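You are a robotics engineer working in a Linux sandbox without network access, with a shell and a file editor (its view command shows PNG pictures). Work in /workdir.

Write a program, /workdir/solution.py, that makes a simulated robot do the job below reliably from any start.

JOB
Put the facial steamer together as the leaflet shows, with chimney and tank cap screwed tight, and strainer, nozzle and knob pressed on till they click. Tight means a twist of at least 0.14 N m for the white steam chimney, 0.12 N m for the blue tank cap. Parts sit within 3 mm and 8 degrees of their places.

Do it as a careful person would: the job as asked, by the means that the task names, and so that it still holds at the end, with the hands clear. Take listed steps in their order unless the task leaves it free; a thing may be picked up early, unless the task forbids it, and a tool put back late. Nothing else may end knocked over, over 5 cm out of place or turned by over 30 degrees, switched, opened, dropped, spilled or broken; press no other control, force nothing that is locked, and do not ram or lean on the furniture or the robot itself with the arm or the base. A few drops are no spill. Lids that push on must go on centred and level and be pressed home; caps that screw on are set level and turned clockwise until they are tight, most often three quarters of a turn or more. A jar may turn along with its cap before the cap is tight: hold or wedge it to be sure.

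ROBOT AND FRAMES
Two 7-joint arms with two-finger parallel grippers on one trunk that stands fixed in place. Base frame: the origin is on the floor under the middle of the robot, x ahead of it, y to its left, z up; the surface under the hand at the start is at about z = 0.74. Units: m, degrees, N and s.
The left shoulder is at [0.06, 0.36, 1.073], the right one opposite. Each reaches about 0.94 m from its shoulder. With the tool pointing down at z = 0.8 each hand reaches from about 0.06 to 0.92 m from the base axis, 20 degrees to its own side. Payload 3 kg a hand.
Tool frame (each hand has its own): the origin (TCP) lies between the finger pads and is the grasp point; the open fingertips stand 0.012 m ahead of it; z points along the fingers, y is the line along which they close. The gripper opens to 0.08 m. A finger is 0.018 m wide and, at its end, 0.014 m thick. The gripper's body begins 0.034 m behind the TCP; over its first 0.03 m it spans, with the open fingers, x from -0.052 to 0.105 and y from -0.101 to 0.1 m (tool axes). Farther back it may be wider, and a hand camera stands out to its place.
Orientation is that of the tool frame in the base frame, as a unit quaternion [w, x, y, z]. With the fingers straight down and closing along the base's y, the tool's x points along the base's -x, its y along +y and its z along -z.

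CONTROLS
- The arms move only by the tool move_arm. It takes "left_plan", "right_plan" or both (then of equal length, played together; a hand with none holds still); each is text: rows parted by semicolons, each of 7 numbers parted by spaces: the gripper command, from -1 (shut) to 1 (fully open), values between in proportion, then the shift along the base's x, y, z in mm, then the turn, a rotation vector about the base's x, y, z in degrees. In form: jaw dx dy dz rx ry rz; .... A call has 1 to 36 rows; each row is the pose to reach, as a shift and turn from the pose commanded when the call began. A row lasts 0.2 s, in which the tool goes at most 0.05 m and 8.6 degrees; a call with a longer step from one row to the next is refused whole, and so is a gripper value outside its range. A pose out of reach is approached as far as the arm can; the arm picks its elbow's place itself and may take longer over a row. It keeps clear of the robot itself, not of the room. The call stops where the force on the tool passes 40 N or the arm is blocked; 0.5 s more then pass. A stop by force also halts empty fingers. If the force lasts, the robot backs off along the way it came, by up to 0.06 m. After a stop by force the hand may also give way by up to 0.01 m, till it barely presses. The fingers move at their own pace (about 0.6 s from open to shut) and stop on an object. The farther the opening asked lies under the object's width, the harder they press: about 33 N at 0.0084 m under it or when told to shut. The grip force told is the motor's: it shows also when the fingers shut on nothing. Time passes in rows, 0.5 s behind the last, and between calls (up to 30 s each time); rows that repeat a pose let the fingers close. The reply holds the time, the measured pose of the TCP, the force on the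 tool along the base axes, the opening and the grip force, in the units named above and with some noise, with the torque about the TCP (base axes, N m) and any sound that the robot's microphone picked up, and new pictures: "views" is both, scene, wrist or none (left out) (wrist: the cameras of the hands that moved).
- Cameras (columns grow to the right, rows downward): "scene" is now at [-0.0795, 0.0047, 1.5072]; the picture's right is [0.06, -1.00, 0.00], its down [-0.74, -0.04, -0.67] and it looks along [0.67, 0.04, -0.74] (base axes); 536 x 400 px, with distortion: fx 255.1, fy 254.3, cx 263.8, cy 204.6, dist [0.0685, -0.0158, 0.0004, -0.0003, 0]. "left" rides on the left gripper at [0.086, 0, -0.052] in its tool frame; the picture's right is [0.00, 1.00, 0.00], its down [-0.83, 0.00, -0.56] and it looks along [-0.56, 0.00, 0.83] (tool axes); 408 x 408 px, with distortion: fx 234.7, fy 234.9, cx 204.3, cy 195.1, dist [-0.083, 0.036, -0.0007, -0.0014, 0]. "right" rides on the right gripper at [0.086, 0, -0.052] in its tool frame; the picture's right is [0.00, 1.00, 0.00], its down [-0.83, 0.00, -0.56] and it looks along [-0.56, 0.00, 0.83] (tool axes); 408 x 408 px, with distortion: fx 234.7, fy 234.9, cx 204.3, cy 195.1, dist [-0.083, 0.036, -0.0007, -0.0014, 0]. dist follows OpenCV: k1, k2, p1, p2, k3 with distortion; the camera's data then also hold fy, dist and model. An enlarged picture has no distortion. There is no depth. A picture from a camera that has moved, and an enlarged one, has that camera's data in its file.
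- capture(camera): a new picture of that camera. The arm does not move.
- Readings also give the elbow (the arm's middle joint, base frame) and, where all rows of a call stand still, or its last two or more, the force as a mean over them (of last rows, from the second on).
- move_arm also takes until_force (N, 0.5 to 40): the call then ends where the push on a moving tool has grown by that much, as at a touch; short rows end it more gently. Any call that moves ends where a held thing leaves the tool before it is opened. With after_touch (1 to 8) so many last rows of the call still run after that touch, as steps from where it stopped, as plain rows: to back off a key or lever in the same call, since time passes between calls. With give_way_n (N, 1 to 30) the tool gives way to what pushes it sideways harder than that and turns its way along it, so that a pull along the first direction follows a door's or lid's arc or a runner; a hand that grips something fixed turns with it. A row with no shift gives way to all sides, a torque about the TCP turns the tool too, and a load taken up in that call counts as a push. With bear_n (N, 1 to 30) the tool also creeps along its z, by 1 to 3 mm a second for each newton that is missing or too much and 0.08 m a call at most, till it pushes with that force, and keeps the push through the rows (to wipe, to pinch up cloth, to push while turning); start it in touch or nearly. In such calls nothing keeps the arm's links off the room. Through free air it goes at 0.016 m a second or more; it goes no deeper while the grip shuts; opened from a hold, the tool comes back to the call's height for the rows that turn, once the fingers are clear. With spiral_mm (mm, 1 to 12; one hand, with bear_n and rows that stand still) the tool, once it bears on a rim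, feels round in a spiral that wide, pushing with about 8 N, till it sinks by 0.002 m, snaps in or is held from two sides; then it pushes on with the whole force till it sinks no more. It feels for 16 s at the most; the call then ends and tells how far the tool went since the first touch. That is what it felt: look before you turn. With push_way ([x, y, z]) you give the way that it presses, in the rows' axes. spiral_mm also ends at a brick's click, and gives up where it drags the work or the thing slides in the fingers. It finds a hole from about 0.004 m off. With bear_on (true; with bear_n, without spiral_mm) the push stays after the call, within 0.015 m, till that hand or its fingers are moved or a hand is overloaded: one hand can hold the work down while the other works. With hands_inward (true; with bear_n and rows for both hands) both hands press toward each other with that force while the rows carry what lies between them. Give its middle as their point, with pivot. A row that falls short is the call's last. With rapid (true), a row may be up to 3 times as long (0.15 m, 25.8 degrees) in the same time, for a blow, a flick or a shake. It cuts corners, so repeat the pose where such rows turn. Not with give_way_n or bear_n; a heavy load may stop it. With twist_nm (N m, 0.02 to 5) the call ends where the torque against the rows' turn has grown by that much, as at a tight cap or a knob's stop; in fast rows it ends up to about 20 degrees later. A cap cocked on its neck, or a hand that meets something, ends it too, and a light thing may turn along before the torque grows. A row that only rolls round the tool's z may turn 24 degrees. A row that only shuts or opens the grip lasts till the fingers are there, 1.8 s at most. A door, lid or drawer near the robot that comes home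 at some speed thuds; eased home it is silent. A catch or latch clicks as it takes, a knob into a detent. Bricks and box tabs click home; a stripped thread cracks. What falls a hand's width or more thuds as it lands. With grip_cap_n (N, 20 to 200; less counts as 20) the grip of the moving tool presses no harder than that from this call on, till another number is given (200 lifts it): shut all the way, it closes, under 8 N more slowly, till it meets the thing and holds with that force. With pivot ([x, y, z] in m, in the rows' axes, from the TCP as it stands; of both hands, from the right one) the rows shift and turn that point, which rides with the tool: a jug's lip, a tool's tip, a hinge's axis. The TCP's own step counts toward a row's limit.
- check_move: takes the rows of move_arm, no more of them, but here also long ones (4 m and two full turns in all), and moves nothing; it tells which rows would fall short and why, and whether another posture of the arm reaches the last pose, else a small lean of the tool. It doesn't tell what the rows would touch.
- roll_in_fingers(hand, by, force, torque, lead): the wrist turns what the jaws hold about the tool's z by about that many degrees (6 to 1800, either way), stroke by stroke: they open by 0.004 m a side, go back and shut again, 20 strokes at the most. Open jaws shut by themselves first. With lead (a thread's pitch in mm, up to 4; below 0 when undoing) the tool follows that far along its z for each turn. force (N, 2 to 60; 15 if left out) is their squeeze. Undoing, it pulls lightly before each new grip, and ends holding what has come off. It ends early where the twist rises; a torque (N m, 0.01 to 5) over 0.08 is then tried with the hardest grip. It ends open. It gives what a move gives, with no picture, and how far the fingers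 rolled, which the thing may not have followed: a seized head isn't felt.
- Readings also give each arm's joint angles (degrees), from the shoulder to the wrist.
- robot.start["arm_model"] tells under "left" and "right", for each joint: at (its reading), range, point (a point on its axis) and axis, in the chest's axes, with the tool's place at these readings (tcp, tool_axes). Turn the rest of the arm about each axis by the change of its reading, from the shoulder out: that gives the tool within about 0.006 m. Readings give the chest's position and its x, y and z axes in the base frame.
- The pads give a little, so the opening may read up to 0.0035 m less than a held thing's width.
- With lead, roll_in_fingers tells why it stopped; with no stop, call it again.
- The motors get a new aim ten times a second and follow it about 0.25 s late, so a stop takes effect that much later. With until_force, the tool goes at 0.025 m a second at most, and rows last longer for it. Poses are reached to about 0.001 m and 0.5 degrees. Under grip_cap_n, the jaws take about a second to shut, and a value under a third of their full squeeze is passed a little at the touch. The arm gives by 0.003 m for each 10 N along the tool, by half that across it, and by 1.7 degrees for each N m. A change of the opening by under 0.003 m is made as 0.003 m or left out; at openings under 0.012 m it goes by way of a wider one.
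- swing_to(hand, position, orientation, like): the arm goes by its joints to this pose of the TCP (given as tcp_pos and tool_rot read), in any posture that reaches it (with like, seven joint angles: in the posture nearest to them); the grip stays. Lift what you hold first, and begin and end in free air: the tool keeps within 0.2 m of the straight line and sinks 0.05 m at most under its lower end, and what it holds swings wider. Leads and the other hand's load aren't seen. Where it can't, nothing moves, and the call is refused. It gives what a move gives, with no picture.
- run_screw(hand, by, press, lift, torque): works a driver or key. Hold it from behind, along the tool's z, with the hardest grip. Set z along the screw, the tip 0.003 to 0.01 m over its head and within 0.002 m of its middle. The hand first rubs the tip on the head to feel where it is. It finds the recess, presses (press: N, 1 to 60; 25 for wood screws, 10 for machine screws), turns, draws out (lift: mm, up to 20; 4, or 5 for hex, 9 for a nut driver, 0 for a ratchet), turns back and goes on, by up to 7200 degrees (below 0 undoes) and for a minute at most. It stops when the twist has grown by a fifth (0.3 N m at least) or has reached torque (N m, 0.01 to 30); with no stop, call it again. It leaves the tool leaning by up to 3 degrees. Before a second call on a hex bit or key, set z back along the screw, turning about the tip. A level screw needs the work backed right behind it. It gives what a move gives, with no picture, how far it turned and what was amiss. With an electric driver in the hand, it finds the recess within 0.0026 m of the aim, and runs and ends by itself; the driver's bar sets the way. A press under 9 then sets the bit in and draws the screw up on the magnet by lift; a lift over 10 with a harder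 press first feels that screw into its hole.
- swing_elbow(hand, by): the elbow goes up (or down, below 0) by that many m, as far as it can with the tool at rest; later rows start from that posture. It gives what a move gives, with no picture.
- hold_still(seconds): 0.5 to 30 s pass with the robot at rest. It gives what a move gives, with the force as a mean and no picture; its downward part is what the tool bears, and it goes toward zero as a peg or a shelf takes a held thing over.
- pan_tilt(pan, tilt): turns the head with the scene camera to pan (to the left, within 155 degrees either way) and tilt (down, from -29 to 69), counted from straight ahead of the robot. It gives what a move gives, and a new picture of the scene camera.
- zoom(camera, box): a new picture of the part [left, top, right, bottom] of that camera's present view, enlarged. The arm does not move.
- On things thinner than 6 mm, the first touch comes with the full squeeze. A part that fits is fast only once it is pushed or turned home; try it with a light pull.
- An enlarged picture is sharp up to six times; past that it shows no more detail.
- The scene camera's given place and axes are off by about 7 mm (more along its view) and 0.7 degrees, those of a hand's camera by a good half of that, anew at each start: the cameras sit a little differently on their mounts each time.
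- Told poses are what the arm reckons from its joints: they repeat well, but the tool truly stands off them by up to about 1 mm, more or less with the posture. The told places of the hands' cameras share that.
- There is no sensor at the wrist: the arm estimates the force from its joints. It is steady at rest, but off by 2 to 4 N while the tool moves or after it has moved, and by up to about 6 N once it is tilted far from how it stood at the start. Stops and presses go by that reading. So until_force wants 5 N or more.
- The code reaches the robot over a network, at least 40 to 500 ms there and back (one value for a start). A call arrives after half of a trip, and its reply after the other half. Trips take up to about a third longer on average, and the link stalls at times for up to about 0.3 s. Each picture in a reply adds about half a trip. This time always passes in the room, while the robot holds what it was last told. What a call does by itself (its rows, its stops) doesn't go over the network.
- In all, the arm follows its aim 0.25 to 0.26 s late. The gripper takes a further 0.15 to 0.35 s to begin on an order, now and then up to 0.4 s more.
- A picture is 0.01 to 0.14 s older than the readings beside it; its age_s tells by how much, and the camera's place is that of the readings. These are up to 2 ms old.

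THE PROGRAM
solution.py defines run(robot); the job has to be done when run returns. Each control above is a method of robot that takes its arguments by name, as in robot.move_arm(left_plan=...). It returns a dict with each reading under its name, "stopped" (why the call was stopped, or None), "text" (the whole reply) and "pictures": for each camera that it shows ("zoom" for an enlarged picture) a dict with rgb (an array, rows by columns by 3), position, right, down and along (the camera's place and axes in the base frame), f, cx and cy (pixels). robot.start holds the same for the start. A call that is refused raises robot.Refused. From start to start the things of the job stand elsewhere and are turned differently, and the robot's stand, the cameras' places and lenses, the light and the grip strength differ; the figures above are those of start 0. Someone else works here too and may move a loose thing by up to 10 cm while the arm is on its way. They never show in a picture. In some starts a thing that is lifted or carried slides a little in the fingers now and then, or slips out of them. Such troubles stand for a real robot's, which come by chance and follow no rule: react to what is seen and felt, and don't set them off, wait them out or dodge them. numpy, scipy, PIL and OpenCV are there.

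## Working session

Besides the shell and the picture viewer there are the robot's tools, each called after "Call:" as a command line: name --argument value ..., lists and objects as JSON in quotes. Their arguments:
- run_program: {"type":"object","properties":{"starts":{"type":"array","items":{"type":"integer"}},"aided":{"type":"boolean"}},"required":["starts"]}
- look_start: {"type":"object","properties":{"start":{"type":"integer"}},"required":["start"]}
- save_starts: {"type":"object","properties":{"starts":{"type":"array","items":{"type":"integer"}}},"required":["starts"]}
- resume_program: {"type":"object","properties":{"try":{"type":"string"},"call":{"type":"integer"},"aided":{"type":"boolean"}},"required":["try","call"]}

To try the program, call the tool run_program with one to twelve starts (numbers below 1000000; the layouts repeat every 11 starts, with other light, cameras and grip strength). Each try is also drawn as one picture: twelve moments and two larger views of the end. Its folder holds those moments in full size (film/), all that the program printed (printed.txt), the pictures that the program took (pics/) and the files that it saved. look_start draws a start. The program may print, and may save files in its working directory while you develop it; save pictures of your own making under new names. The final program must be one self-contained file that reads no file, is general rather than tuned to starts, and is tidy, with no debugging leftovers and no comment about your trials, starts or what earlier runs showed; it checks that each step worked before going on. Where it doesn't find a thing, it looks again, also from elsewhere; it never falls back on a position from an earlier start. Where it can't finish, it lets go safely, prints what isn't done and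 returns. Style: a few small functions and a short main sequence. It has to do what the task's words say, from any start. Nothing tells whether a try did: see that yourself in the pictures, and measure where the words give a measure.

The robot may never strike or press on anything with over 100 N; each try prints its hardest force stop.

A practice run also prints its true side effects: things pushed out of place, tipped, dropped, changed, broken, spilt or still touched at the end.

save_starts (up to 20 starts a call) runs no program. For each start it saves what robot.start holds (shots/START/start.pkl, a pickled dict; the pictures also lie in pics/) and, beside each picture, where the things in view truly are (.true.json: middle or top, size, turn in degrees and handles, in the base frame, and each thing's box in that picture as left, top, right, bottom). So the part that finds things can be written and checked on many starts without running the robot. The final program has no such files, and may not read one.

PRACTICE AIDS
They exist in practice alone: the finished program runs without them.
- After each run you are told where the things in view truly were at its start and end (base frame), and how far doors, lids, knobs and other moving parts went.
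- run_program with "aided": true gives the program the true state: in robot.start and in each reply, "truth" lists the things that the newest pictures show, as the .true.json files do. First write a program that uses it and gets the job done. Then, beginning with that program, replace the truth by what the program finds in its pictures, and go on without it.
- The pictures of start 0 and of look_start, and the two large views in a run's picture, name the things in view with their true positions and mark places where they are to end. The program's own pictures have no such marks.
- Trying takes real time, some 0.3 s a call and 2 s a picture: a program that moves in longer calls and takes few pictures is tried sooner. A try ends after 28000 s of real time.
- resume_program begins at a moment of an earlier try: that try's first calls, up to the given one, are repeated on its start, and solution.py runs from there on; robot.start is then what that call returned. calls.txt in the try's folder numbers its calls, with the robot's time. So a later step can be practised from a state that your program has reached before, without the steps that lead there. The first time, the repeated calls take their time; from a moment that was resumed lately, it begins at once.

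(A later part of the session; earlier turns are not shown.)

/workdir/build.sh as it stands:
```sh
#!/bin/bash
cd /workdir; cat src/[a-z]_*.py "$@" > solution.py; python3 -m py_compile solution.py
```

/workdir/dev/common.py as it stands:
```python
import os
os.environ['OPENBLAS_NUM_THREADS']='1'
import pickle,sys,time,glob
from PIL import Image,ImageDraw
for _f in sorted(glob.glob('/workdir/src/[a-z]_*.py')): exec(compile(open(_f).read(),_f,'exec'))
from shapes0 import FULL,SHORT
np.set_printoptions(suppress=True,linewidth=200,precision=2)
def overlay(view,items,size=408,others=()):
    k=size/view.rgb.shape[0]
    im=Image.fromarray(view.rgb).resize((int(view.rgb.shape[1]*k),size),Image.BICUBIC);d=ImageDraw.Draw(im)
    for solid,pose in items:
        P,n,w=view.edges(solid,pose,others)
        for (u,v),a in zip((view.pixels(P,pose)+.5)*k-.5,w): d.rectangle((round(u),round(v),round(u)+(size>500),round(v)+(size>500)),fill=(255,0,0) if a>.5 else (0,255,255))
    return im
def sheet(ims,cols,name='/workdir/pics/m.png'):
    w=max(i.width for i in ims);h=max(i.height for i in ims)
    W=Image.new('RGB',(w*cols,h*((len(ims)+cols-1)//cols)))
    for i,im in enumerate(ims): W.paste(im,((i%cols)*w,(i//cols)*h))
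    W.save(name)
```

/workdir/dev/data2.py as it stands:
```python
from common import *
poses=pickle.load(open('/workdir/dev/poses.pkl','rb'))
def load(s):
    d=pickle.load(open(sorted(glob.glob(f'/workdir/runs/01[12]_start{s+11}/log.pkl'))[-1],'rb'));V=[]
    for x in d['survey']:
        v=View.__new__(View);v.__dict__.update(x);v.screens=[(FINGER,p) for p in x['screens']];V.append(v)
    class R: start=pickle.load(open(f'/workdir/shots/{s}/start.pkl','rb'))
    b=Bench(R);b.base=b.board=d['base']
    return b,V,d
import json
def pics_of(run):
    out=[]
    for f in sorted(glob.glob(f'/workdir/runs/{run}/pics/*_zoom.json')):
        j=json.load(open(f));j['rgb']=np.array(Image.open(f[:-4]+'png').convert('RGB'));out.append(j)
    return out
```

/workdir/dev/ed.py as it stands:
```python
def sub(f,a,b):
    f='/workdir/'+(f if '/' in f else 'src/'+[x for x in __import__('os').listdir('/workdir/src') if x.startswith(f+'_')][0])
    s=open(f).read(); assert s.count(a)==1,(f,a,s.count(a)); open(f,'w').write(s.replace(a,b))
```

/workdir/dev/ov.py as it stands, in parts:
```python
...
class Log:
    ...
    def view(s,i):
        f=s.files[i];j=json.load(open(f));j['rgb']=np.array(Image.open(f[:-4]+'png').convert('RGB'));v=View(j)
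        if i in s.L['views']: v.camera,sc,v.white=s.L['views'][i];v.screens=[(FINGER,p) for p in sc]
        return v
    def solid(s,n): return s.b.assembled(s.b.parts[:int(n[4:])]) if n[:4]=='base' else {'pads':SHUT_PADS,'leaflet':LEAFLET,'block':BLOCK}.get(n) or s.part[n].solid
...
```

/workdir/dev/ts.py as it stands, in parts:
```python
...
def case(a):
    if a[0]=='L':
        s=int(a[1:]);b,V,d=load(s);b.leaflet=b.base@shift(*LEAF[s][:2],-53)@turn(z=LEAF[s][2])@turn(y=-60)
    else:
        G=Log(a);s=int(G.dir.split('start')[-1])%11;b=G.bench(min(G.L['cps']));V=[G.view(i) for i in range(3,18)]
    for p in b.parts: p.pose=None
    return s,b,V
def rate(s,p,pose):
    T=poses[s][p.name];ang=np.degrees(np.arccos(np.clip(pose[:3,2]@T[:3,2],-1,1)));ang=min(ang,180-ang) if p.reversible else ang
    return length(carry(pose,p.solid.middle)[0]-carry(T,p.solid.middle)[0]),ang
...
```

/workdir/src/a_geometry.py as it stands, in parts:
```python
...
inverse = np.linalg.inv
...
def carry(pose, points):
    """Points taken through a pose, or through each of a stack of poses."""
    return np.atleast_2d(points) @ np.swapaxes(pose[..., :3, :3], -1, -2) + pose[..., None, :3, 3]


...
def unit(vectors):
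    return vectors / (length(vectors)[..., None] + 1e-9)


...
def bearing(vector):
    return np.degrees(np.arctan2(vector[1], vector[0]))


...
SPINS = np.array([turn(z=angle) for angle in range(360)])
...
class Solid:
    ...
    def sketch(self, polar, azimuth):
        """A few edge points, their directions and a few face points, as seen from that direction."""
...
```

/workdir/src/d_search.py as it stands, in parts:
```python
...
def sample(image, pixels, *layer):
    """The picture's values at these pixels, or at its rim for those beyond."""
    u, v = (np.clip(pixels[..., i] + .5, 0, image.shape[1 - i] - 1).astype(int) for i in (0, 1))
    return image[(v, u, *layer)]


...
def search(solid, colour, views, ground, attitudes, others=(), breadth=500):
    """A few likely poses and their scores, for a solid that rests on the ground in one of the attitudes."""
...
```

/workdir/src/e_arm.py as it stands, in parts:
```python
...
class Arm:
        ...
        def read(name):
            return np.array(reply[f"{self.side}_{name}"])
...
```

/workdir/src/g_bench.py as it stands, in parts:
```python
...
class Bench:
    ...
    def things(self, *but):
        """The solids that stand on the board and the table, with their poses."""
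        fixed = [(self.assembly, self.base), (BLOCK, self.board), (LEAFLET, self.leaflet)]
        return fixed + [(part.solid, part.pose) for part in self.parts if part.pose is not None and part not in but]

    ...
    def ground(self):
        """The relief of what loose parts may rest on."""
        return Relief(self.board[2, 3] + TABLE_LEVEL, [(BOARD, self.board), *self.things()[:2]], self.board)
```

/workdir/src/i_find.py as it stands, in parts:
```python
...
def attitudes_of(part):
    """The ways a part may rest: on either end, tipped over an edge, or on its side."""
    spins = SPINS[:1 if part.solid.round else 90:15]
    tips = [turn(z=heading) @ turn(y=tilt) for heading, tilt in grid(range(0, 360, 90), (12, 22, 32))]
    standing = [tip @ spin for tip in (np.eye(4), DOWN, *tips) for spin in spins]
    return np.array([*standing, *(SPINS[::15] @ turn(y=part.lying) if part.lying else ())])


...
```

View /workdir/pics/m.png

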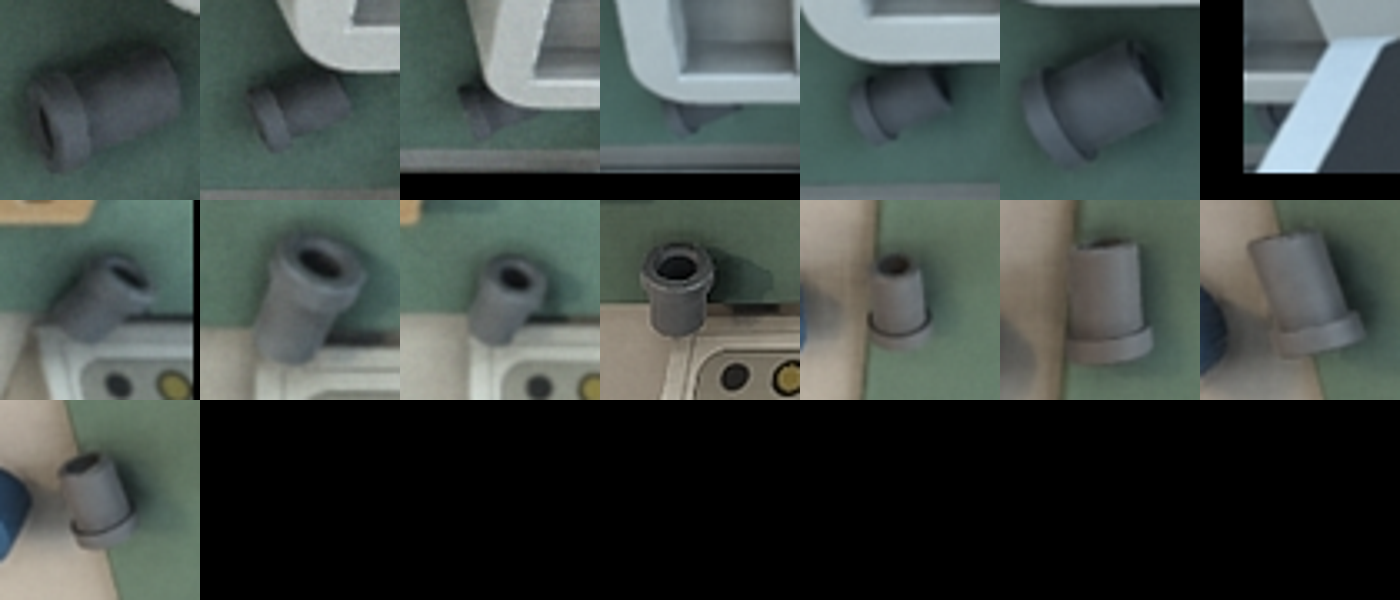

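```bash
cd /workdir/dev && cat > t5.py <<'EOF'
from ts import *
import common
mode=None
def rough_scores2(view, edges, colours, solid, poses):
    eye = unit(carry(inverse(poses), view.camera[:3, 3])[:, 0] - solid.middle)
    polar, azimuth = np.degrees(np.arccos(eye[:, 2])), bearing(eye.T)
    if solid.round:
        poses, azimuth = poses @ SPINS[azimuth.astype(int)], 0 * azimuth
    keys, scores = (polar / 12).round() * 100 + (azimuth / 15).round() % 24, np.zeros((len(poses), 2))
    for key in np.unique(keys):
        group = poses[keys == key]
        points, ways, faces = solid.sketch(key // 100 * 12, key % 100 * 15)
        pixels = view.pixels(points, group)
        way = (bearing((view.pixels(points + ways, group) - pixels).T).T / 22.5).round().astype(int)
        along, athwart = (sample(edges, pixels, (way + step) % 8).astype(np.float32) for step in (0, 4))
        if mode==0: e=along.mean(1)-.7*athwart.mean(1)
        if mode==1: e=np.sqrt(along).mean(1)-.7*np.sqrt(athwart).mean(1)
        if mode==2: e=np.sort(along,1)[:,:28].mean(1)*1.4-.7*athwart.mean(1)
        if mode==3: e=np.sort(along,1)[:,:28].mean(1)*1.4-.7*np.sort(athwart,1)[:,:28].mean(1)*1.4
        if mode==4: e=np.sqrt(along).mean(1)**2-.4*athwart.mean(1)
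        scores[keys == key] = np.c_[e, sample(colours, view.pixels(faces, group)).mean(1)]
    return scores
common.rough_scores=rough_scores2
for a in sys.argv[1:]:
    s,b,V=case(a)
    for p in b.parts: p.pose=poses[s][p.name]
    for n in ('strainer','boiler'):
        p=[p for p in b.parts if n in p.name][0];T=p.pose;p.pose=None;row=[]
        for mode in range(5):
            r=list(search(p.solid,p.colour,V,b.ground(),attitudes_of(p),b.things(p)))
            t=max([sc for q,sc in r if rate(s,p,q)[0]<12],default=0);f=max([sc for q,sc in r if rate(s,p,q)[0]>25],default=0);row.append('%.2f/%.2f'%(t,f))
        print(a,n,*row,flush=True);p.pose=T
EOF
(timeout 570 python3 t5.py 014_start24 014_start25 013_start22 L5 L10 > /tmp/a.txt 2>&1 &  timeout 570 python3 t5.py L8 L9 L6 L7 L1 > /tmp/b.txt 2>&1; wait); cat /tmp/a.txt /tmp/b.txt | sort -k2,2
```

```text
013_start22 boiler 0.35/0.00 0.38/0.15 0.44/0.00 0.46/0.00 0.36/0.00
014_start24 boiler 0.30/0.11 0.30/0.14 0.38/0.09 0.39/0.11 0.31/0.08
014_start25 boiler 0.00/0.21 0.00/0.24 0.00/0.18 0.00/0.21 0.00/0.16
L1 boiler 0.25/0.19 0.26/0.22 0.31/0.15 0.32/0.17 0.26/0.14
L10 boiler 0.20/0.23 0.22/0.24 0.23/0.21 0.24/0.24 0.20/0.18
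L5 boiler 0.43/0.28 0.43/0.31 0.54/0.25 0.55/0.28 0.43/0.22
L6 boiler 0.36/0.23 0.35/0.27 0.46/0.20 0.49/0.24 0.38/0.16
L7 boiler 0.24/0.27 0.24/0.30 0.28/0.27 0.30/0.29 0.24/0.23
L8 boiler 0.25/0.21 0.25/0.26 0.31/0.17 0.32/0.21 0.26/0.16
L9 boiler 0.37/0.24 0.38/0.25 0.41/0.19 0.43/0.21 0.35/0.15
013_start22 strainer 0.28/0.18 0.32/0.22 0.31/0.16 0.34/0.19 0.30/0.14
014_start24 strainer 0.23/0.14 0.26/0.18 0.25/0.11 0.27/0.14 0.25/0.09
014_start25 strainer 0.36/0.14 0.36/0.18 0.47/0.00 0.50/0.00 0.40/0.12
L1 strainer 0.31/0.24 0.32/0.28 0.38/0.21 0.40/0.23 0.35/0.19
L10 strainer 0.27/0.25 0.30/0.29 0.34/0.20 0.37/0.22 0.32/0.00
L5 strainer 0.24/0.22 0.26/0.26 0.29/0.18 0.31/0.20 0.28/0.17
L6 strainer 0.20/0.21 0.23/0.26 0.23/0.17 0.26/0.20 0.22/0.17
L7 strainer 0.21/0.24 0.00/0.29 0.24/0.24 0.27/0.29 0.25/0.22
L8 strainer 0.23/0.18 0.25/0.23 0.29/0.15 0.31/0.17 0.25/0.13
L9 strainer 0.00/0.20 0.00/0.25 0.16/0.15 0.18/0.18 0.17/0.13
```

```bash
cd /workdir/dev && python3 - <<'EOF'
from ed import sub
sub('d','''        along, athwart = (sample(edges, pixels, (way + step) % 8).mean(1) for step in (0, 4))
        scores[keys == key] = np.c_[along - .7 * athwart, sample(colours, view.pixels(faces, group)).mean(1)]
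''','''        along, athwart = (sample(edges, pixels, (way + step) % 8).astype(np.float32) for step in (0, 4))
        closed = np.sqrt(along).mean(1) ** 2 - .4 * athwart.mean(1)
        scores[keys == key] = np.c_[closed, sample(colours, view.pixels(faces, group)).mean(1)]
''')
sub('d','The four best poses','The five best poses')
sub('d','for _ in range(4):\n        best','for _ in range(5):\n        best')
sub('g','-2.5 < off[2] < 2.5 + 1.5 * part.proud','-3 < off[2] < 3 + 1.5 * part.proud')
EOF
(timeout 570 python3 tp.py 1 2 3 4 5  > /tmp/a.txt 2>&1 &  timeout 570 python3 tp.py 6 7 8 9 10 > /tmp/b.txt 2>&1; wait); cat /tmp/a.txt /tmp/b.txt
```

```text
1 46s hemmed 
    ring l l0/14 t14 g12 c1.4>t0 g-2 c7.0 f10
    chimney l l-84/73 t22 g12 c1.4>t16 g12 c0.6 spot[337. -73.]/100
2 41s hemmed knob
    knob l l0/16 t1 g12 c1.9>t0 g12 c0.6 spot[ 370. -135.]/0
    ring l l0/14 t0 g12 c0.6>t0 g-2 c7.0 f10
    chimney l l-72/75 t20 g12 c2.2>t72 g12 c4.4 f0
    hood l l108/9 t42 g12 c1.7>t40 g12 c1.2 spot[432.  27.]/68
3 44s hemmed 
    ring l l0/14 t1 g12 c0.5>t0 g-2 c7.1 f10
    chimney l l108/11 t17 g12 c1.3>t8 g12 c0.5 spot[482. 165.]/100
4 40s hemmed 
    ring l l0/14 t11 g12 c0.6>t0 g-2 c7.1 f10
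    cup l l-84/31 t3 g12 c0.6>t6 g12 c0.6 spot[504.  14.]/90
5 47s hemmed 
    ring l l0/14 t1 g12 c0.5>t0 g-2 c7.0 f10
    chimney l l-72/73 t32 g12 c2.6>t72 g12 c4.3 f0
    hood l l0/78 t0 g12 c0.6>t0 g12 c0.5 spot[460.  25.]/0
    stone l l36/35 t35 g12 c7.2>t36 g12 c1.8 f2
6 46s hemmed cap
    cap r l0/25 t1 g12 c2.4>t0 g12 c0.6 spot[420. 125.]/0
    ring l l0/14 t0 g12 c0.6>t0 g-2 c7.1 f10
    chimney l l96/72 t19 g12 c0.9>t4 g12 c0.5 spot[453. -33.]/100
7 64s hemmed 
    ring r l0/14 t0 g12 c0.6>t0 g-2 c7.0 f10
    chimney l l-84/14 t17 g12 c0.7>t16 g12 c0.6 spot[383.   5.]/100
    tank r l0/66 t0 g12 c0.7>t0 g12 c0.5 spot[435.   0.]/0
    strainer r l-180/17 t8 g12 c0.7>t6 g12 c0.6 spot[450.   3.]/84
8 44s hemmed 
    ring l l0/14 t12 g12 c0.6>t0 g-2 c7.1 f10
    chimney l l-96/13 t4 g12 c0.6>t4 g12 c0.5 spot[392.  38.]/100
9 43s hemmed 
    ring l l0/14 t0 g12 c0.5>t0 g-2 c7.0 f10
    strainer l l-84/29 t1 g12 c4.1>t0 g12 c0.6 spot[512.  12.]/84
10 60s hemmed 
    ring l l0/14 t0 g12 c0.6>t0 g-2 c7.0 f10
    strainer r l-84/33 t15 g4 c3.5>t0 g12 c0.5 spot[457. -12.]/84
    hood l l108/9 t40 g12 c2.0>t40 g12 c1.2 spot[432.  27.]/68
```

```bash
cd /workdir && ./build.sh dev/trace.py
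```

```text
(no output)
```

Call:
run_program --starts '[27,28,29,30]'

```text
start 27: the program ran to its end; ended at 953 s after 332 calls; force stops 0; side effects: none; picture: runs/015_start27/film.png
truly, at the start (base frame, m): steel boiler cup middle [0.553, 0.041, 0.772], turned 11.0 degrees; blue scale filter middle [0.763, 0.423, 0.779], turned 71.0 degrees; orange seal ring middle [0.571, 0.539, 0.752], turned 160.0 degrees; gold aroma basket middle [0.772, 0.331, 0.761], turned 177.0 degrees; red aroma stone middle [0.929, 0.446, 0.757], turned -32.0 degrees; flared face hood middle [0.736, 0.519, 0.789], turned 85.0 degrees; blue water tank middle [0.826, -0.171, 0.792], turned 107.0 degrees; yellow measuring cup middle [0.578, -0.111, 0.768], turned -113.0 degrees; rose oil vial middle [0.652, 0.025, 0.776], turned -60.0 degrees; white steam chimney middle [0.666, 0.332, 0.775], turned -2.0 degrees; pink steam nozzle middle [0.564, 0.259, 0.766], turned 161.0 degrees; grey tank strainer middle [0.64, -0.221, 0.76], turned -171.0 degrees; blue tank cap middle [0.656, -0.276, 0.753], turned -66.0 degrees; black steam knob middle [0.787, 0.282, 0.756], turned 106.0 degrees; steamer base middle [0.687, 0.16, 0.776], turned -90.0 degrees; steamer board middle [0.697, 0.16, 0.761], turned -90.0 degrees
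truly, at the end (base frame, m): steel boiler cup middle [0.703, 0.206, 0.792], turned 70.0 degrees; blue scale filter middle [0.703, 0.205, 0.803], turned 40.0 degrees; orange seal ring middle [0.703, 0.206, 0.809], turned 103.0 degrees; gold aroma basket middle [0.704, 0.206, 0.884], turned 164.0 degrees; red aroma stone middle [0.705, 0.206, 0.891], turned -18.0 degrees; flared face hood middle [0.703, 0.207, 0.93], turned 86.0 degrees; blue water tank middle [0.712, 0.102, 0.817], turned 180.0 degrees; yellow measuring cup middle [0.646, 0.148, 0.801], turned -98.0 degrees; rose oil vial middle [0.645, 0.233, 0.807], turned -137.0 degrees; white steam chimney middle [0.703, 0.207, 0.841], turned -79.0 degrees; pink steam nozzle middle [0.703, 0.207, 0.897], turned -157.0 degrees; blue tank cap middle [0.712, 0.102, 0.862], turned -170.0 degrees; black steam knob middle [0.643, 0.092, 0.802], turned -163.0 degrees
The steamer is assembled.
332  953s END cpu 212 pics 91

start 28: the program ran to its end; ended at 1190 s after 498 calls; force stops 0; side effects: none; picture: runs/015_start28/film.png
truly, at the start (base frame, m): steel boiler cup middle [0.568, 0.192, 0.772], turned -23.0 degrees; blue scale filter middle [0.677, 0.156, 0.779], turned -78.0 degrees; orange seal ring middle [0.666, 0.321, 0.752], turned -175.0 degrees; gold aroma basket middle [0.544, 0.04, 0.761], turned 124.0 degrees; red aroma stone middle [0.788, 0.075, 0.765], turned -13.0 degrees; flared face hood middle [0.541, 0.414, 0.785], turned -46.0 degrees; blue water tank middle [0.547, -0.32, 0.792], turned 145.0 degrees; yellow measuring cup middle [0.87, -0.286, 0.763], turned 120.0 degrees; rose oil vial middle [0.475, -0.11, 0.768], turned -7.0 degrees; white steam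 chimney middle [0.834, 0.412, 0.772], turned 74.0 degrees; pink steam nozzle middle [0.521, 0.275, 0.762], turned 100.0 degrees; grey tank strainer middle [0.694, -0.17, 0.761], turned -2.0 degrees; blue tank cap middle [0.795, -0.05, 0.761], turned 35.0 degrees; black steam knob middle [0.715, -0.388, 0.754], turned 127.0 degrees; steamer base middle [0.687, 0.01, 0.776], turned -90.0 degrees; steamer board middle [0.697, 0.01, 0.761], turned -90.0 degrees
truly, at the end (base frame, m): steel boiler cup middle [0.704, 0.058, 0.792], turned -55.0 degrees; blue scale filter middle [0.703, 0.057, 0.803], turned -100.0 degrees; orange seal ring middle [0.704, 0.058, 0.809], turned 141.0 degrees; gold aroma basket middle [0.704, 0.059, 0.884], turned 168.0 degrees; red aroma stone middle [0.704, 0.058, 0.891], turned -44.0 degrees; flared face hood middle [0.705, 0.059, 0.93], turned -106.0 degrees; blue water tank middle [0.711, -0.047, 0.817], turned 178.0 degrees; yellow measuring cup middle [0.646, 0.002, 0.801], turned 107.0 degrees; rose oil vial middle [0.646, 0.087, 0.807], turned 21.0 degrees; white steam chimney middle [0.704, 0.059, 0.841], turned -80.0 degrees; pink steam nozzle middle [0.704, 0.059, 0.897], turned 159.0 degrees; blue tank cap middle [0.711, -0.047, 0.862], turned -176.0 degrees; black steam knob middle [0.642, -0.055, 0.802], turned -130.0 degrees
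Setback: no grasp reaches the black steam knob
Setback: no grasp reaches the black steam knob
Setback: no grasp reaches the black steam knob
Setback: no grasp reaches the black steam knob
The steamer is assembled.
498 1190s END cpu 279 pics 155

start 29: the program ran to its end; ended at 1345 s after 460 calls; force stops 0; side effects: none; picture: runs/015_start29/film.png
truly, at the start (base frame, m): steel boiler cup middle [0.48, 0.276, 0.77], turned 10.0 degrees; blue scale filter middle [0.658, 0.352, 0.771], turned 29.0 degrees; orange seal ring middle [0.514, 0.073, 0.752], turned -29.0 degrees; gold aroma basket middle [0.766, 0.016, 0.761], turned 14.0 degrees; red aroma stone middle [0.519, 0.141, 0.765], turned -79.0 degrees; flared face hood middle [0.795, 0.222, 0.789], turned 113.0 degrees; blue water tank middle [0.76, -0.063, 0.792], turned -39.0 degrees; yellow measuring cup middle [0.59, -0.266, 0.768], turned -55.0 degrees; rose oil vial middle [0.587, -0.524, 0.768], turned -31.0 degrees; white steam chimney middle [0.634, 0.224, 0.775], turned 126.0 degrees; pink steam nozzle middle [0.651, 0.112, 0.766], turned -34.0 degrees; grey tank strainer middle [0.746, -0.382, 0.761], turned -28.0 degrees; blue tank cap middle [0.672, -0.494, 0.758], turned 80.0 degrees; black steam knob middle [0.735, -0.296, 0.756], turned 159.0 degrees; steamer base middle [0.637, -0.09, 0.776], turned -90.0 degrees; steamer board middle [0.647, -0.09, 0.761], turned -90.0 degrees
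truly, at the end (base frame, m): steel boiler cup middle [0.654, -0.044, 0.792], turned -26.0 degrees; blue scale filter middle [0.655, -0.045, 0.803], turned -32.0 degrees; orange seal ring middle [0.655, -0.043, 0.809], turned 16.0 degrees; gold aroma basket middle [0.654, -0.044, 0.884], turned 29.0 degrees; red aroma stone middle [0.655, -0.044, 0.891], turned -35.0 degrees; flared face hood middle [0.655, -0.043, 0.93], turned 71.0 degrees; blue water tank middle [0.662, -0.148, 0.817], turned -90.0 degrees; yellow measuring cup middle [0.597, -0.101, 0.801], turned -101.0 degrees; rose oil vial middle [0.596, -0.016, 0.807], turned 11.0 degrees; white steam chimney middle [0.654, -0.043, 0.841], turned -112.0 degrees; pink steam nozzle middle [0.654, -0.043, 0.897], turned -65.0 degrees; blue tank cap middle [0.662, -0.148, 0.862], turned -14.0 degrees; black steam knob middle [0.593, -0.157, 0.802], turned 174.0 degrees
Setback: the left arm was stopped on its way
The steamer is assembled.
460 1345s END cpu 313 pics 140

start 30: the program ran to its end; ended at 879 s after 323 calls; force stops 0; side effects: none; picture: runs/015_start30/film.png
truly, at the start (base frame, m): steel boiler cup middle [0.68, 0.257, 0.772], turned -23.0 degrees; blue scale filter middle [0.498, 0.171, 0.758], turned 96.0 degrees; orange seal ring middle [0.529, 0.247, 0.749], turned -97.0 degrees; gold aroma basket middle [0.822, 0.155, 0.761], turned -168.0 degrees; red aroma stone middle [0.57, 0.478, 0.765], turned 90.0 degrees; flared face hood middle [0.851, 0.447, 0.789], turned 102.0 degrees; blue water tank middle [0.579, -0.245, 0.792], turned -50.0 degrees; yellow measuring cup middle [0.569, -0.159, 0.768], turned 66.0 degrees; rose oil vial middle [0.576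, -0.007, 0.776], turned -136.0 degrees; white steam chimney middle [0.697, 0.464, 0.775], turned 4.0 degrees; pink steam nozzle middle [0.429, 0.272, 0.758], turned -106.0 degrees; grey tank strainer middle [0.833, -0.087, 0.76], turned -17.0 degrees; blue tank cap middle [0.717, -0.278, 0.761], turned 101.0 degrees; black steam knob middle [0.843, -0.254, 0.756], turned 20.0 degrees; steamer base middle [0.687, 0.11, 0.776], turned -90.0 degrees; steamer board middle [0.697, 0.11, 0.761], turned -90.0 degrees
truly, at the end (base frame, m): steel boiler cup middle [0.703, 0.159, 0.792], turned -41.0 degrees; blue scale filter middle [0.703, 0.16, 0.803], turned -86.0 degrees; orange seal ring middle [0.703, 0.158, 0.809], turned -115.0 degrees; gold aroma basket middle [0.703, 0.158, 0.884], turned 148.0 degrees; red aroma stone middle [0.702, 0.158, 0.891], turned 90.0 degrees; flared face hood middle [0.704, 0.158, 0.93], turned 59.0 degrees; blue water tank middle [0.709, 0.053, 0.817], turned -2.0 degrees; yellow measuring cup middle [0.644, 0.102, 0.801], turned 96.0 degrees; rose oil vial middle [0.645, 0.186, 0.807], turned -123.0 degrees; white steam chimney middle [0.703, 0.158, 0.841], turned -114.0 degrees; pink steam nozzle middle [0.703, 0.158, 0.897], turned -46.0 degrees; grey tank strainer middle [0.709, 0.053, 0.853], turned -65.0 degrees; blue tank cap middle [0.709, 0.053, 0.862], turned -79.0 degrees; black steam knob middle [0.64, 0.045, 0.802], turned 6.0 degrees
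The steamer is assembled.
323  878s END cpu 193 pics 88
```

```bash
cd /workdir; cat > dev/sum.sh <<'EOF'
#!/bin/bash
# notable lines of runs
for d in /workdir/runs/$1*; do echo == $(basename $d); python3 - $d <<'PY'
import sys,re
L=open(sys.argv[1]+'/out.txt').read().split('\n');h=[];last=None
for l in L:
    if 'SEATED' in l: h.append(l.split()[3][:4]+l.split()[-1]);continue
    m=re.search(r'(look_in_hand|inspect|locate_base|look) \S+ pic \S+ (\d\.\d\d)',l)
    if m and float(m[2])<(.66 if m[1]!='locate_base' else .52): print('  low',l[:120])
    if 'look_in_hand' in l and max(abs(float(x)) for x in re.findall(r'-?\d+\.\d*',l.split('moved')[1]))>2.5: print('  slid',l[:120])
    if l.startswith(('Setback','Not','Trace')) or 'spiral' in l or 'LEFT' in l or 'swing' in l or 'blocked' in l or 'limit' in l or 'left the tool' in l or ' spot ' in l: print(' ',re.sub(r"\{.*?\}|F \[.*?j7 \S+",'',l)[:170])
    if 'stock' in l: print(' ',l[:140])
    if 'roll_in' in l and ("'by': 10," in l or 'torque asked' in l): h.append('(%s%s)'%(re.search(r'rolled: (\S+?)\'',l)[1],'T' if 'torque asked' in l else ''))
print('  ',' '.join(h))
PY
done
EOF
chmod +x dev/sum.sh; dev/sum.sh 015; grep "found knob\|found cup\|PICK knob\|look knob" runs/015_start28/out.txt | cut -c1-150; grep -B8 -A3 "Setback" runs/015_start29/out.txt | cut -c1-220
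```

```text
== 015_start27
   60  185s    stock [688.2 160.6 792.4] t0 yaw -0.1 [] cpu 127
  slid  98  281s      fit 312 look_in_hand ring pic [34] 0.80 moved [0.5 0.6 0.4] [-0.8  2.6  0. ]
  159  481s PUT hood spot [465.   30.  739.4] t0 l lean-0 z78 w3 tilt1 gap12 fall0 cost0.0 tool [489.1  73.6 817.8]
  313  908s      width 19.1 LEFT
  low 327  937s      fit 466 inspect hood pic [90] 0.62 moved [ 0.   0.  -0.5] [-0.  -0.6 -0. ]
   boil-0.5 filt1.5 ring-0.8 chim3.7 (42.0T) (0.0T) chim-0.1 bask0.2 ston1.5 nozz0.0 tank0.6 stra1.2 cap4.2 (63.0T) (1.0T) cap0.2 knob1.2 cup0.8 vial0.1 hood-0.5
== 015_start28
   55  148s    stock [688.4  11.3 793.7] t0 yaw 0.0 [('cap', 'hemmed')] cpu 142
   66  190s PUT cap spot [420.  120.  740.7] t0 r lean13 z21 w36 tilt13 gap12 fall0 cost0.1 tool [419.2 120.1 762.1]
  122  316s PUT chimney spot [383.1  -0.  775.2] t100 l lean-96 z14 w62 tilt4 gap12 fall0 cost0.0 tool [397.2   0.1 776.1]
  137  351s       move_arm l  [706.6  64.6 874.1]  stopped in row 3 (left hand): it sank and bears again, or is held from two sides []
  low 284  760s      fit 401 look knob pic 77 0.62 [ 717.2 -395.9  753.1] t138 moved 80.7
  285  762s      width 44.0 LEFT
  Setback: no grasp reaches the black steam knob
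  321  824s    stock [688.5  13.2 793.7] t0 yaw -1.6 [] cpu 220
  Setback: no grasp reaches the black steam knob
  357  891s    stock [688.3  13.1 793.6] t0 yaw -1.6 [] cpu 232
  Setback: no grasp reaches the black steam knob
  393  958s    stock [688.4  13.1 793.5] t0 yaw -1.6 [] cpu 245
  Setback: no grasp reaches the black steam knob
  429 1026s    stock [688.3  13.  793.7] t0 yaw -1.6 [] cpu 261
  459 1101s       move_arm r  [644.7   1.8 814.5]  stopped in row 3 (right hand): it sank and bears again, or is held from two sides []
  slid 473 1134s      fit 486 look_in_hand vial pic [149] 0.72 moved [ 0.  -0.  -2.6] [0.6 0.2 0. ]
   boil0.5 filt1.9 ring-0.1 chim4.2 (42.0T) (10.0) (0.0T) chim-0.1 bask-0.1 ston1.2 nozz0.9 tank0.7 stra2.4 cap4.5 (63.0T) (1.0T) cap0.1 knob1.0 cup0.1 vial-0.8 hood-0.5
== 015_start29
  110  361s    stock [636.7 -91.7 792.6] t0 yaw 0.0 [('basket', 'hemmed')] cpu 176
  120  401s PUT basket spot [435. -65. 740.] t0 l lean-11 z32 w35 tilt11 gap12 fall0 cost0.1 tool [435.1 -62.9 772.1]
  132  429s       move_arm l  [579.5 240.6 882.3]  stopped in row 7 (left hand): the held thing left the tool []
  Setback: the left arm was stopped on its way
  170  535s    stock [635.1 -90.9 793. ] t0 yaw 0.1 [] cpu 223
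  208  627s       swing_to l  [653.6 -19.  942. ]   []
  224  668s PUT chimney spot [341.9  46.9 774.5] t100 l lean-85 z15 w62 tilt21 gap12 fall0 cost0.2 tool [353.2  57.1 775. ]
  low 320  947s      fit 651 look_in_hand tank pic [106] 0.63 moved [0.4 0.2 0.1] [-0.7 -0.3  0. ]
  low 320  947s      fit 652 look_in_hand tank pic [106] 0.63 moved [0.4 0.2 0. ] [-0.8 -0.3  0. ]
  334  992s PUT strainer spot [462.1   2.9 750.3] t84 r lean22 z17 w34 tilt6 gap12 fall0 cost0.0 tool [450.6  14.9 757.8]
  394 1190s      width 44.0 LEFT
  low 435 1280s      fit 731 look_in_hand vial pic [134] 0.50 moved [-2.2 -0.5 -1.7] [-0.1  0.7  0. ]
  slid 435 1280s      fit 732 look_in_hand vial pic [134] 0.78 moved [ 1.  -0.3 -4.5] [-0.1  1.1  0. ]
   boil0.3 filt1.5 ring-0.5 chim3.8 (42.0T) (10.0) (0.0T) chim-0.5 bask1.1 ston0.9 nozz1.3 tank1.1 stra1.1 cap4.0 (63.0T) (1.0T) cap0.2 knob1.0 cup0.9 vial0.0 hood0.2
== 015_start30
   54  141s    stock [687.6 108.8 794. ] t0 yaw 0.0 [] cpu 104
  slid  92  239s      fit 284 look_in_hand ring pic [32] 0.79 moved [-0.4 -0.7  1.4] [ 1.  -2.7  0. ]
  106  278s PUT chimney spot [378.1   5.  775.5] t100 l lean96 z13 w62 tilt4 gap12 fall0 cost0.0 tool [391.6   5.  776.2]
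   boil0.2 filt-0.6 ring0.1 chim3.0 (42.0T) (0.0T) chim-0.4 bask1.0 ston1.7 nozz-0.5 tank-0.1 stra-0.1 cap3.8 (63.0T) (1.0T) cap0.1 knob1.1 cup1.0 vial0.2 hood0.5
 45   81s    found cup 15  [ 870. -284.  765.] t21 0.32 | [ 872. -285.  762.] t180 0.20 
 45   81s    found knob 15  [ 716. -386.  754.] t27 0.41 | [ 716. -385.  754.] t158 0.23 
279  743s PICK knob [ 716.5 -381.9  746.5] t27 r lean-24 z16 w28 tilt7 gap12 fall0 cost1.1 cpu 207
282  756s      fit 397 look knob pic 76 0.82 [ 716.5 -385.3  745.5] t24 moved 3.6
284  760s      fit 401 look knob pic 77 0.62 [ 717.2 -395.9  753.1] t138 moved 80.7
429 1026s    found knob 15  [ 716. -386.  754.] t26 0.38 | [ 716. -385.  753.] t158 0.18 
429 1026s PICK knob [ 716.2 -382.1  746.5] t26 r lean-24 z16 w28 tilt7 gap12 fall0 cost1.7 cpu 262
432 1046s      fit 455 look knob pic 138 0.84 [ 715.3 -385.7  745.2] t24 moved 3.9
434 1050s      fit 459 look knob pic 139 0.83 [ 715.3 -385.1  745.4] t25 moved 0.8
120  401s      fit 459 look_in_hand basket pic [49] 0.86 moved [-0.2 -0.8 -0.7] [-0.5  0.2 -0. ]
120  401s PUT basket spot [435. -65. 740.] t0 l lean-11 z32 w35 tilt11 gap12 fall0 cost0.1 tool [435.1 -62.9 772.1]
121  404s       move_arm l {'until_force': 8} [435.4 -63.2 772.2] F [0.3, -0.3, 2.4] T -0.18 w 33.7 j7 -25.0 stopped in row 7 (left hand): TOUCH []
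124  409s PICK boiler [490.2 278.7 744.1] t20 l lean12 z51 w44 tilt18 gap12 fall0 cost0.7 cpu 187
126  416s      fit 463 look boiler pic 50 0.89 [489.  275.2 746. ] t19 moved 4.2
128  420s      fit 467 look boiler pic 51 0.89 [488.7 275.3 746.3] t19 moved 0.4
131  427s      width 42.9 held
132  429s       move_arm l {} [579.5 240.6 882.3] F [-0.6, -0.2, 1.9] T -0.09 w 32.9 j7 18.0 stopped in row 7 (left hand): the held thing left the tool []
Setback: the left arm was stopped on its way
132  429s BEARINGS
166  508s      fit 468 locate_base base0 pic [66] 0.66 moved [-1.7  0.9  0.5] [0.1 0.3 0.1]
166  508s    found nozzle 15  [652. 111. 765.] t0 0.19 | [646. 112. 767.] t180 0.10 
```

```bash
cd /workdir/dev; head -60 ../runs/015_start29/out.txt | grep -v "locate_base" | cut -c1-140 | head -44; grep -B5 -A5 "swing_to" ../runs/015_start29/out.txt | cut -c1-200; grep -A9 "PICK vial" ../runs/015_start29/out.txt | cut -c1-200;  python3 ov.py 015_start28 397 398 399 401 015_start29 731 732 652 015_start27 466
```

```text
  0    0s BEARINGS
 10   20s      fit 0 calibrate pads pic [0] 0.85 moved [-1.6  5.3 -4.7] [-0. -0. -0.]
 10   20s      fit 1 calibrate pads pic [0] 0.64 moved [-0.6  0.   0.3] [ 0. -0. -0.]
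 12   24s      fit 2 calibrate pads pic [1] 0.82 moved [-7.   7.4 -3.1] [ 0.  0. -0.]
 12   24s      fit 3 calibrate pads pic [1] 0.63 moved [-0.6  0.   0.3] [-0.  0. -0.]
 45   94s    found hood 15  [796. 221. 789.] t0 0.36 | [802. 217. 786.] t68 0.04 
 45   94s    found chimney 15  [635. 223. 776.] t100 0.47 | [ 541. -536.  769.] t98 0.06 
 45   94s    found tank 15  [760. -63. 792.] t0 0.22 | [759. -63. 776.] t179 0.15 
 45   94s    found nozzle 15  [652. 111. 766.] t0 0.22 | [647. 111. 767.] t180 0.10 
 45   94s    found filter 15  [660. 351. 771.] t0 0.34 | [ 661. -494.  777.] t18 0.07 
 45   94s    found boiler 15  [481. 275. 769.] t20 0.37 | [481. 275. 770.] t161 0.30 
 45   94s    found ring 15  [515.  73. 751.] t0 0.29 | [515.  73. 751.] t180 0.25 
 45   94s    found vial 15  [ 586. -525.  768.] t0 0.28 | [ 585. -525.  764.] t176 0.17 
 45   94s    found cup 15  [ 588. -267.  769.] t0 0.48 | [ 588. -267.  769.] t0 0.39 
 45   94s    found cap 15  [ 670. -496.  758.] t18 0.44 | [ 669. -495.  758.] t166 0.17 
 45   94s    found basket 15  [765.  15. 762.] t0 0.18 | [767.  13. 763.] t180 0.13 
 45   94s    found strainer 15  [ 744. -383.  760.] t84 0.07 | [ 599. -498.  759.] t84 0.06 
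 45   94s    found stone 15  [520. 140. 765.] t180 0.46 | [520. 140. 765.] t0 0.41 
 45   94s    found knob 15  [ 743. -387.  757.] t17 0.10 | [ 738. -383.  761.] t90 0.10 
 45   94s    found tank 15  [760. -63. 792.] t0 0.22 | [759. -63. 776.] t179 0.15 
 50  140s    found tank 2  [760. -63. 792.] t0 0.38 | [760. -63. 777.] t179 0.32 
 50  140s    found nozzle 15  [652. 111. 766.] t0 0.22 | [647. 111. 767.] t180 0.10 
 55  166s    found nozzle 2  [651. 112. 767.] t0 0.50 | [651. 112. 767.] t0 0.34 
 55  166s    found basket 15  [765.  15. 762.] t0 0.18 | [767.  13. 763.] t180 0.13 
 59  184s    found basket 2  [766.  16. 763.] t0 0.43 | [766.  16. 763.] t0 0.25 
 59  184s    found strainer 15  [ 744. -383.  760.] t84 0.07 | [ 599. -498.  759.] t84 0.06 
 64  210s    found strainer 2  [ 746. -382.  759.] t84 0.29 | [ 746. -382.  759.] t84 0.15 
 64  210s    found knob 15  [661. 358. 753.] t90 0.05 | [655. 371. 754.] t90 0.03 
 69  231s    found knob 2  [672. 311. 741.] t80 0.07 | [758. 314. 753.] t90 0.04 
101  306s    found basket 15  [767.  16. 760.] t0 0.18 | [770.  17. 759.] t165 0.13 
101  306s    found knob 15  [ 736. -299.  756.] t0 0.20 | [ 736. -299.  753.] t175 0.15 
101  306s    found basket 15  [767.  16. 760.] t0 0.18 | [770.  17. 759.] t165 0.13 
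105  335s    found basket 2  [766.  16. 762.] t0 0.45 | [770.  16. 761.] t180 0.21 
105  335s    found knob 15  [ 736. -299.  756.] t0 0.20 | [ 736. -299.  753.] t175 0.15 
110  361s    found knob 2  [ 735. -296.  756.] t0 0.32 | [ 735. -296.  756.] t0 0.27 
110  361s    stock [636.7 -91.7 792.6] t0 yaw 0.0 [('basket', 'hemmed')] cpu 176
110  361s PICK basket [766.   15.7 749. ] t0 l lean-12 z31 w35 tilt12 gap12 fall0 cost2.3 cpu 179
113  382s      fit 454 look basket pic 47 0.87 [766.   15.9 748.6] t0 moved 0.4
115  386s      fit 458 look basket pic 48 0.88 [765.9  15.8 748.5] t0 moved 0.1
118  393s      width 33.7 held
120  401s      fit 459 look_in_hand basket pic [49] 0.86 moved [-0.2 -0.8 -0.7] [-0.5  0.2 -0. ]
120  401s PUT basket spot [435. -65. 740.] t0 l lean-11 z32 w35 tilt11 gap12 fall0 cost0.1 tool [435.1 -62.9 772.1]
121  404s       move_arm l {'until_force': 8} [435.4 -63.2 772.2] F [0.3, -0.3, 2.4] T -0.18 w 33.7 j7 -25.0 stopped in row 7 (left hand): T
124  409s PICK boiler [490.2 278.7 744.1] t20 l lean12 z51 w44 tilt18 gap12 fall0 cost0.7 cpu 187
198  605s SEATED filter height 1.5
198  605s PICK ring [515.2  72.8 748.1] t0 l lean-0 z14 w5 tilt0 gap12 fall0 cost0.5 cpu 232
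200  610s      fit 578 look ring pic 77 0.90 [514.3  72.7 748.2] t0 moved 0.9
202  613s      fit 580 look ring pic 78 0.88 [514.2  73.  748.3] t0 moved 0.3
205  620s      width 4.4 held
208  627s       swing_to l {'position': [0.6534550267078362, -0.019537320829014996, 0.9420455543430752]} [653.6 -19.  942. ] F [0.7, -0.4, 0.7] T -0.36 w 4.4 j7 32.4  []
210  628s      fit 581 look_in_hand ring pic [79] 0.84 moved [ 0.2  0.6 -0.3] [-0.1  0.   0. ]
210  628s      fit 582 locate_base base2 pic [79] 0.75 moved [ 0.2  1.2 -0.1] [ 0.2 -0.3  0.1]
210  628s PUT ring seat [653.5 -42.8 804.6] t0 l lean-0 z14 w5 tilt0 gap-2 fall10 cost6.3 tool [653.1 -19.  828.8]
215  637s      fit 583 locate_base base2 pic [80] 0.70 moved [-0.8 -0.9  1.3] [-0.   0.  -0.6]
215  637s      fit 584 inspect ring pic [80] 0.83 moved [ 0.5  0.2 -0.5] [-1.3 -0.4  0. ]
426 1257s PICK vial [ 586.9 -526.1  739. ] t0 r lean-24 z53 w17 tilt24 gap12 fall0 cost0.6 cpu 305
428 1264s      fit 726 look vial pic 132 0.81 [ 587.7 -523.7  740. ] t0 moved 2.7
430 1268s      fit 730 look vial pic 133 0.81 [ 588.5 -524.   739.9] t0 moved 0.8
433 1275s      width 15.9 held
435 1280s      fit 731 look_in_hand vial pic [134] 0.50 moved [-2.2 -0.5 -1.7] [-0.1  0.7  0. ]
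435 1280s      fit 732 look_in_hand vial pic [134] 0.78 moved [ 1.  -0.3 -4.5] [-0.1  1.1  0. ]
435 1280s      fit 733 locate_base base12 pic [134] 0.65 moved [0.3 0.5 0.4] [-0.3  0.1 -0.5]
435 1280s PUT vial seat [596.  -15.5 779.3] t0 r lean-25 z57 w17 tilt25 gap12 fall0 cost1.7 tool [593.3 -15.  836.5]
436 1284s       move_arm r {'until_force': 8} [593.7 -15.1 836.5] F [-1.2, -0.3, 0.7] T 0.03 w 15.5 j7 60.9 stopped in row 10 (right hand): TOUCH []
440 1290s      fit 734 locate_base base12 pic [135] 0.73 moved [-0.  -0.2 -0.1] [-0.2 -0.1  0.3]
```

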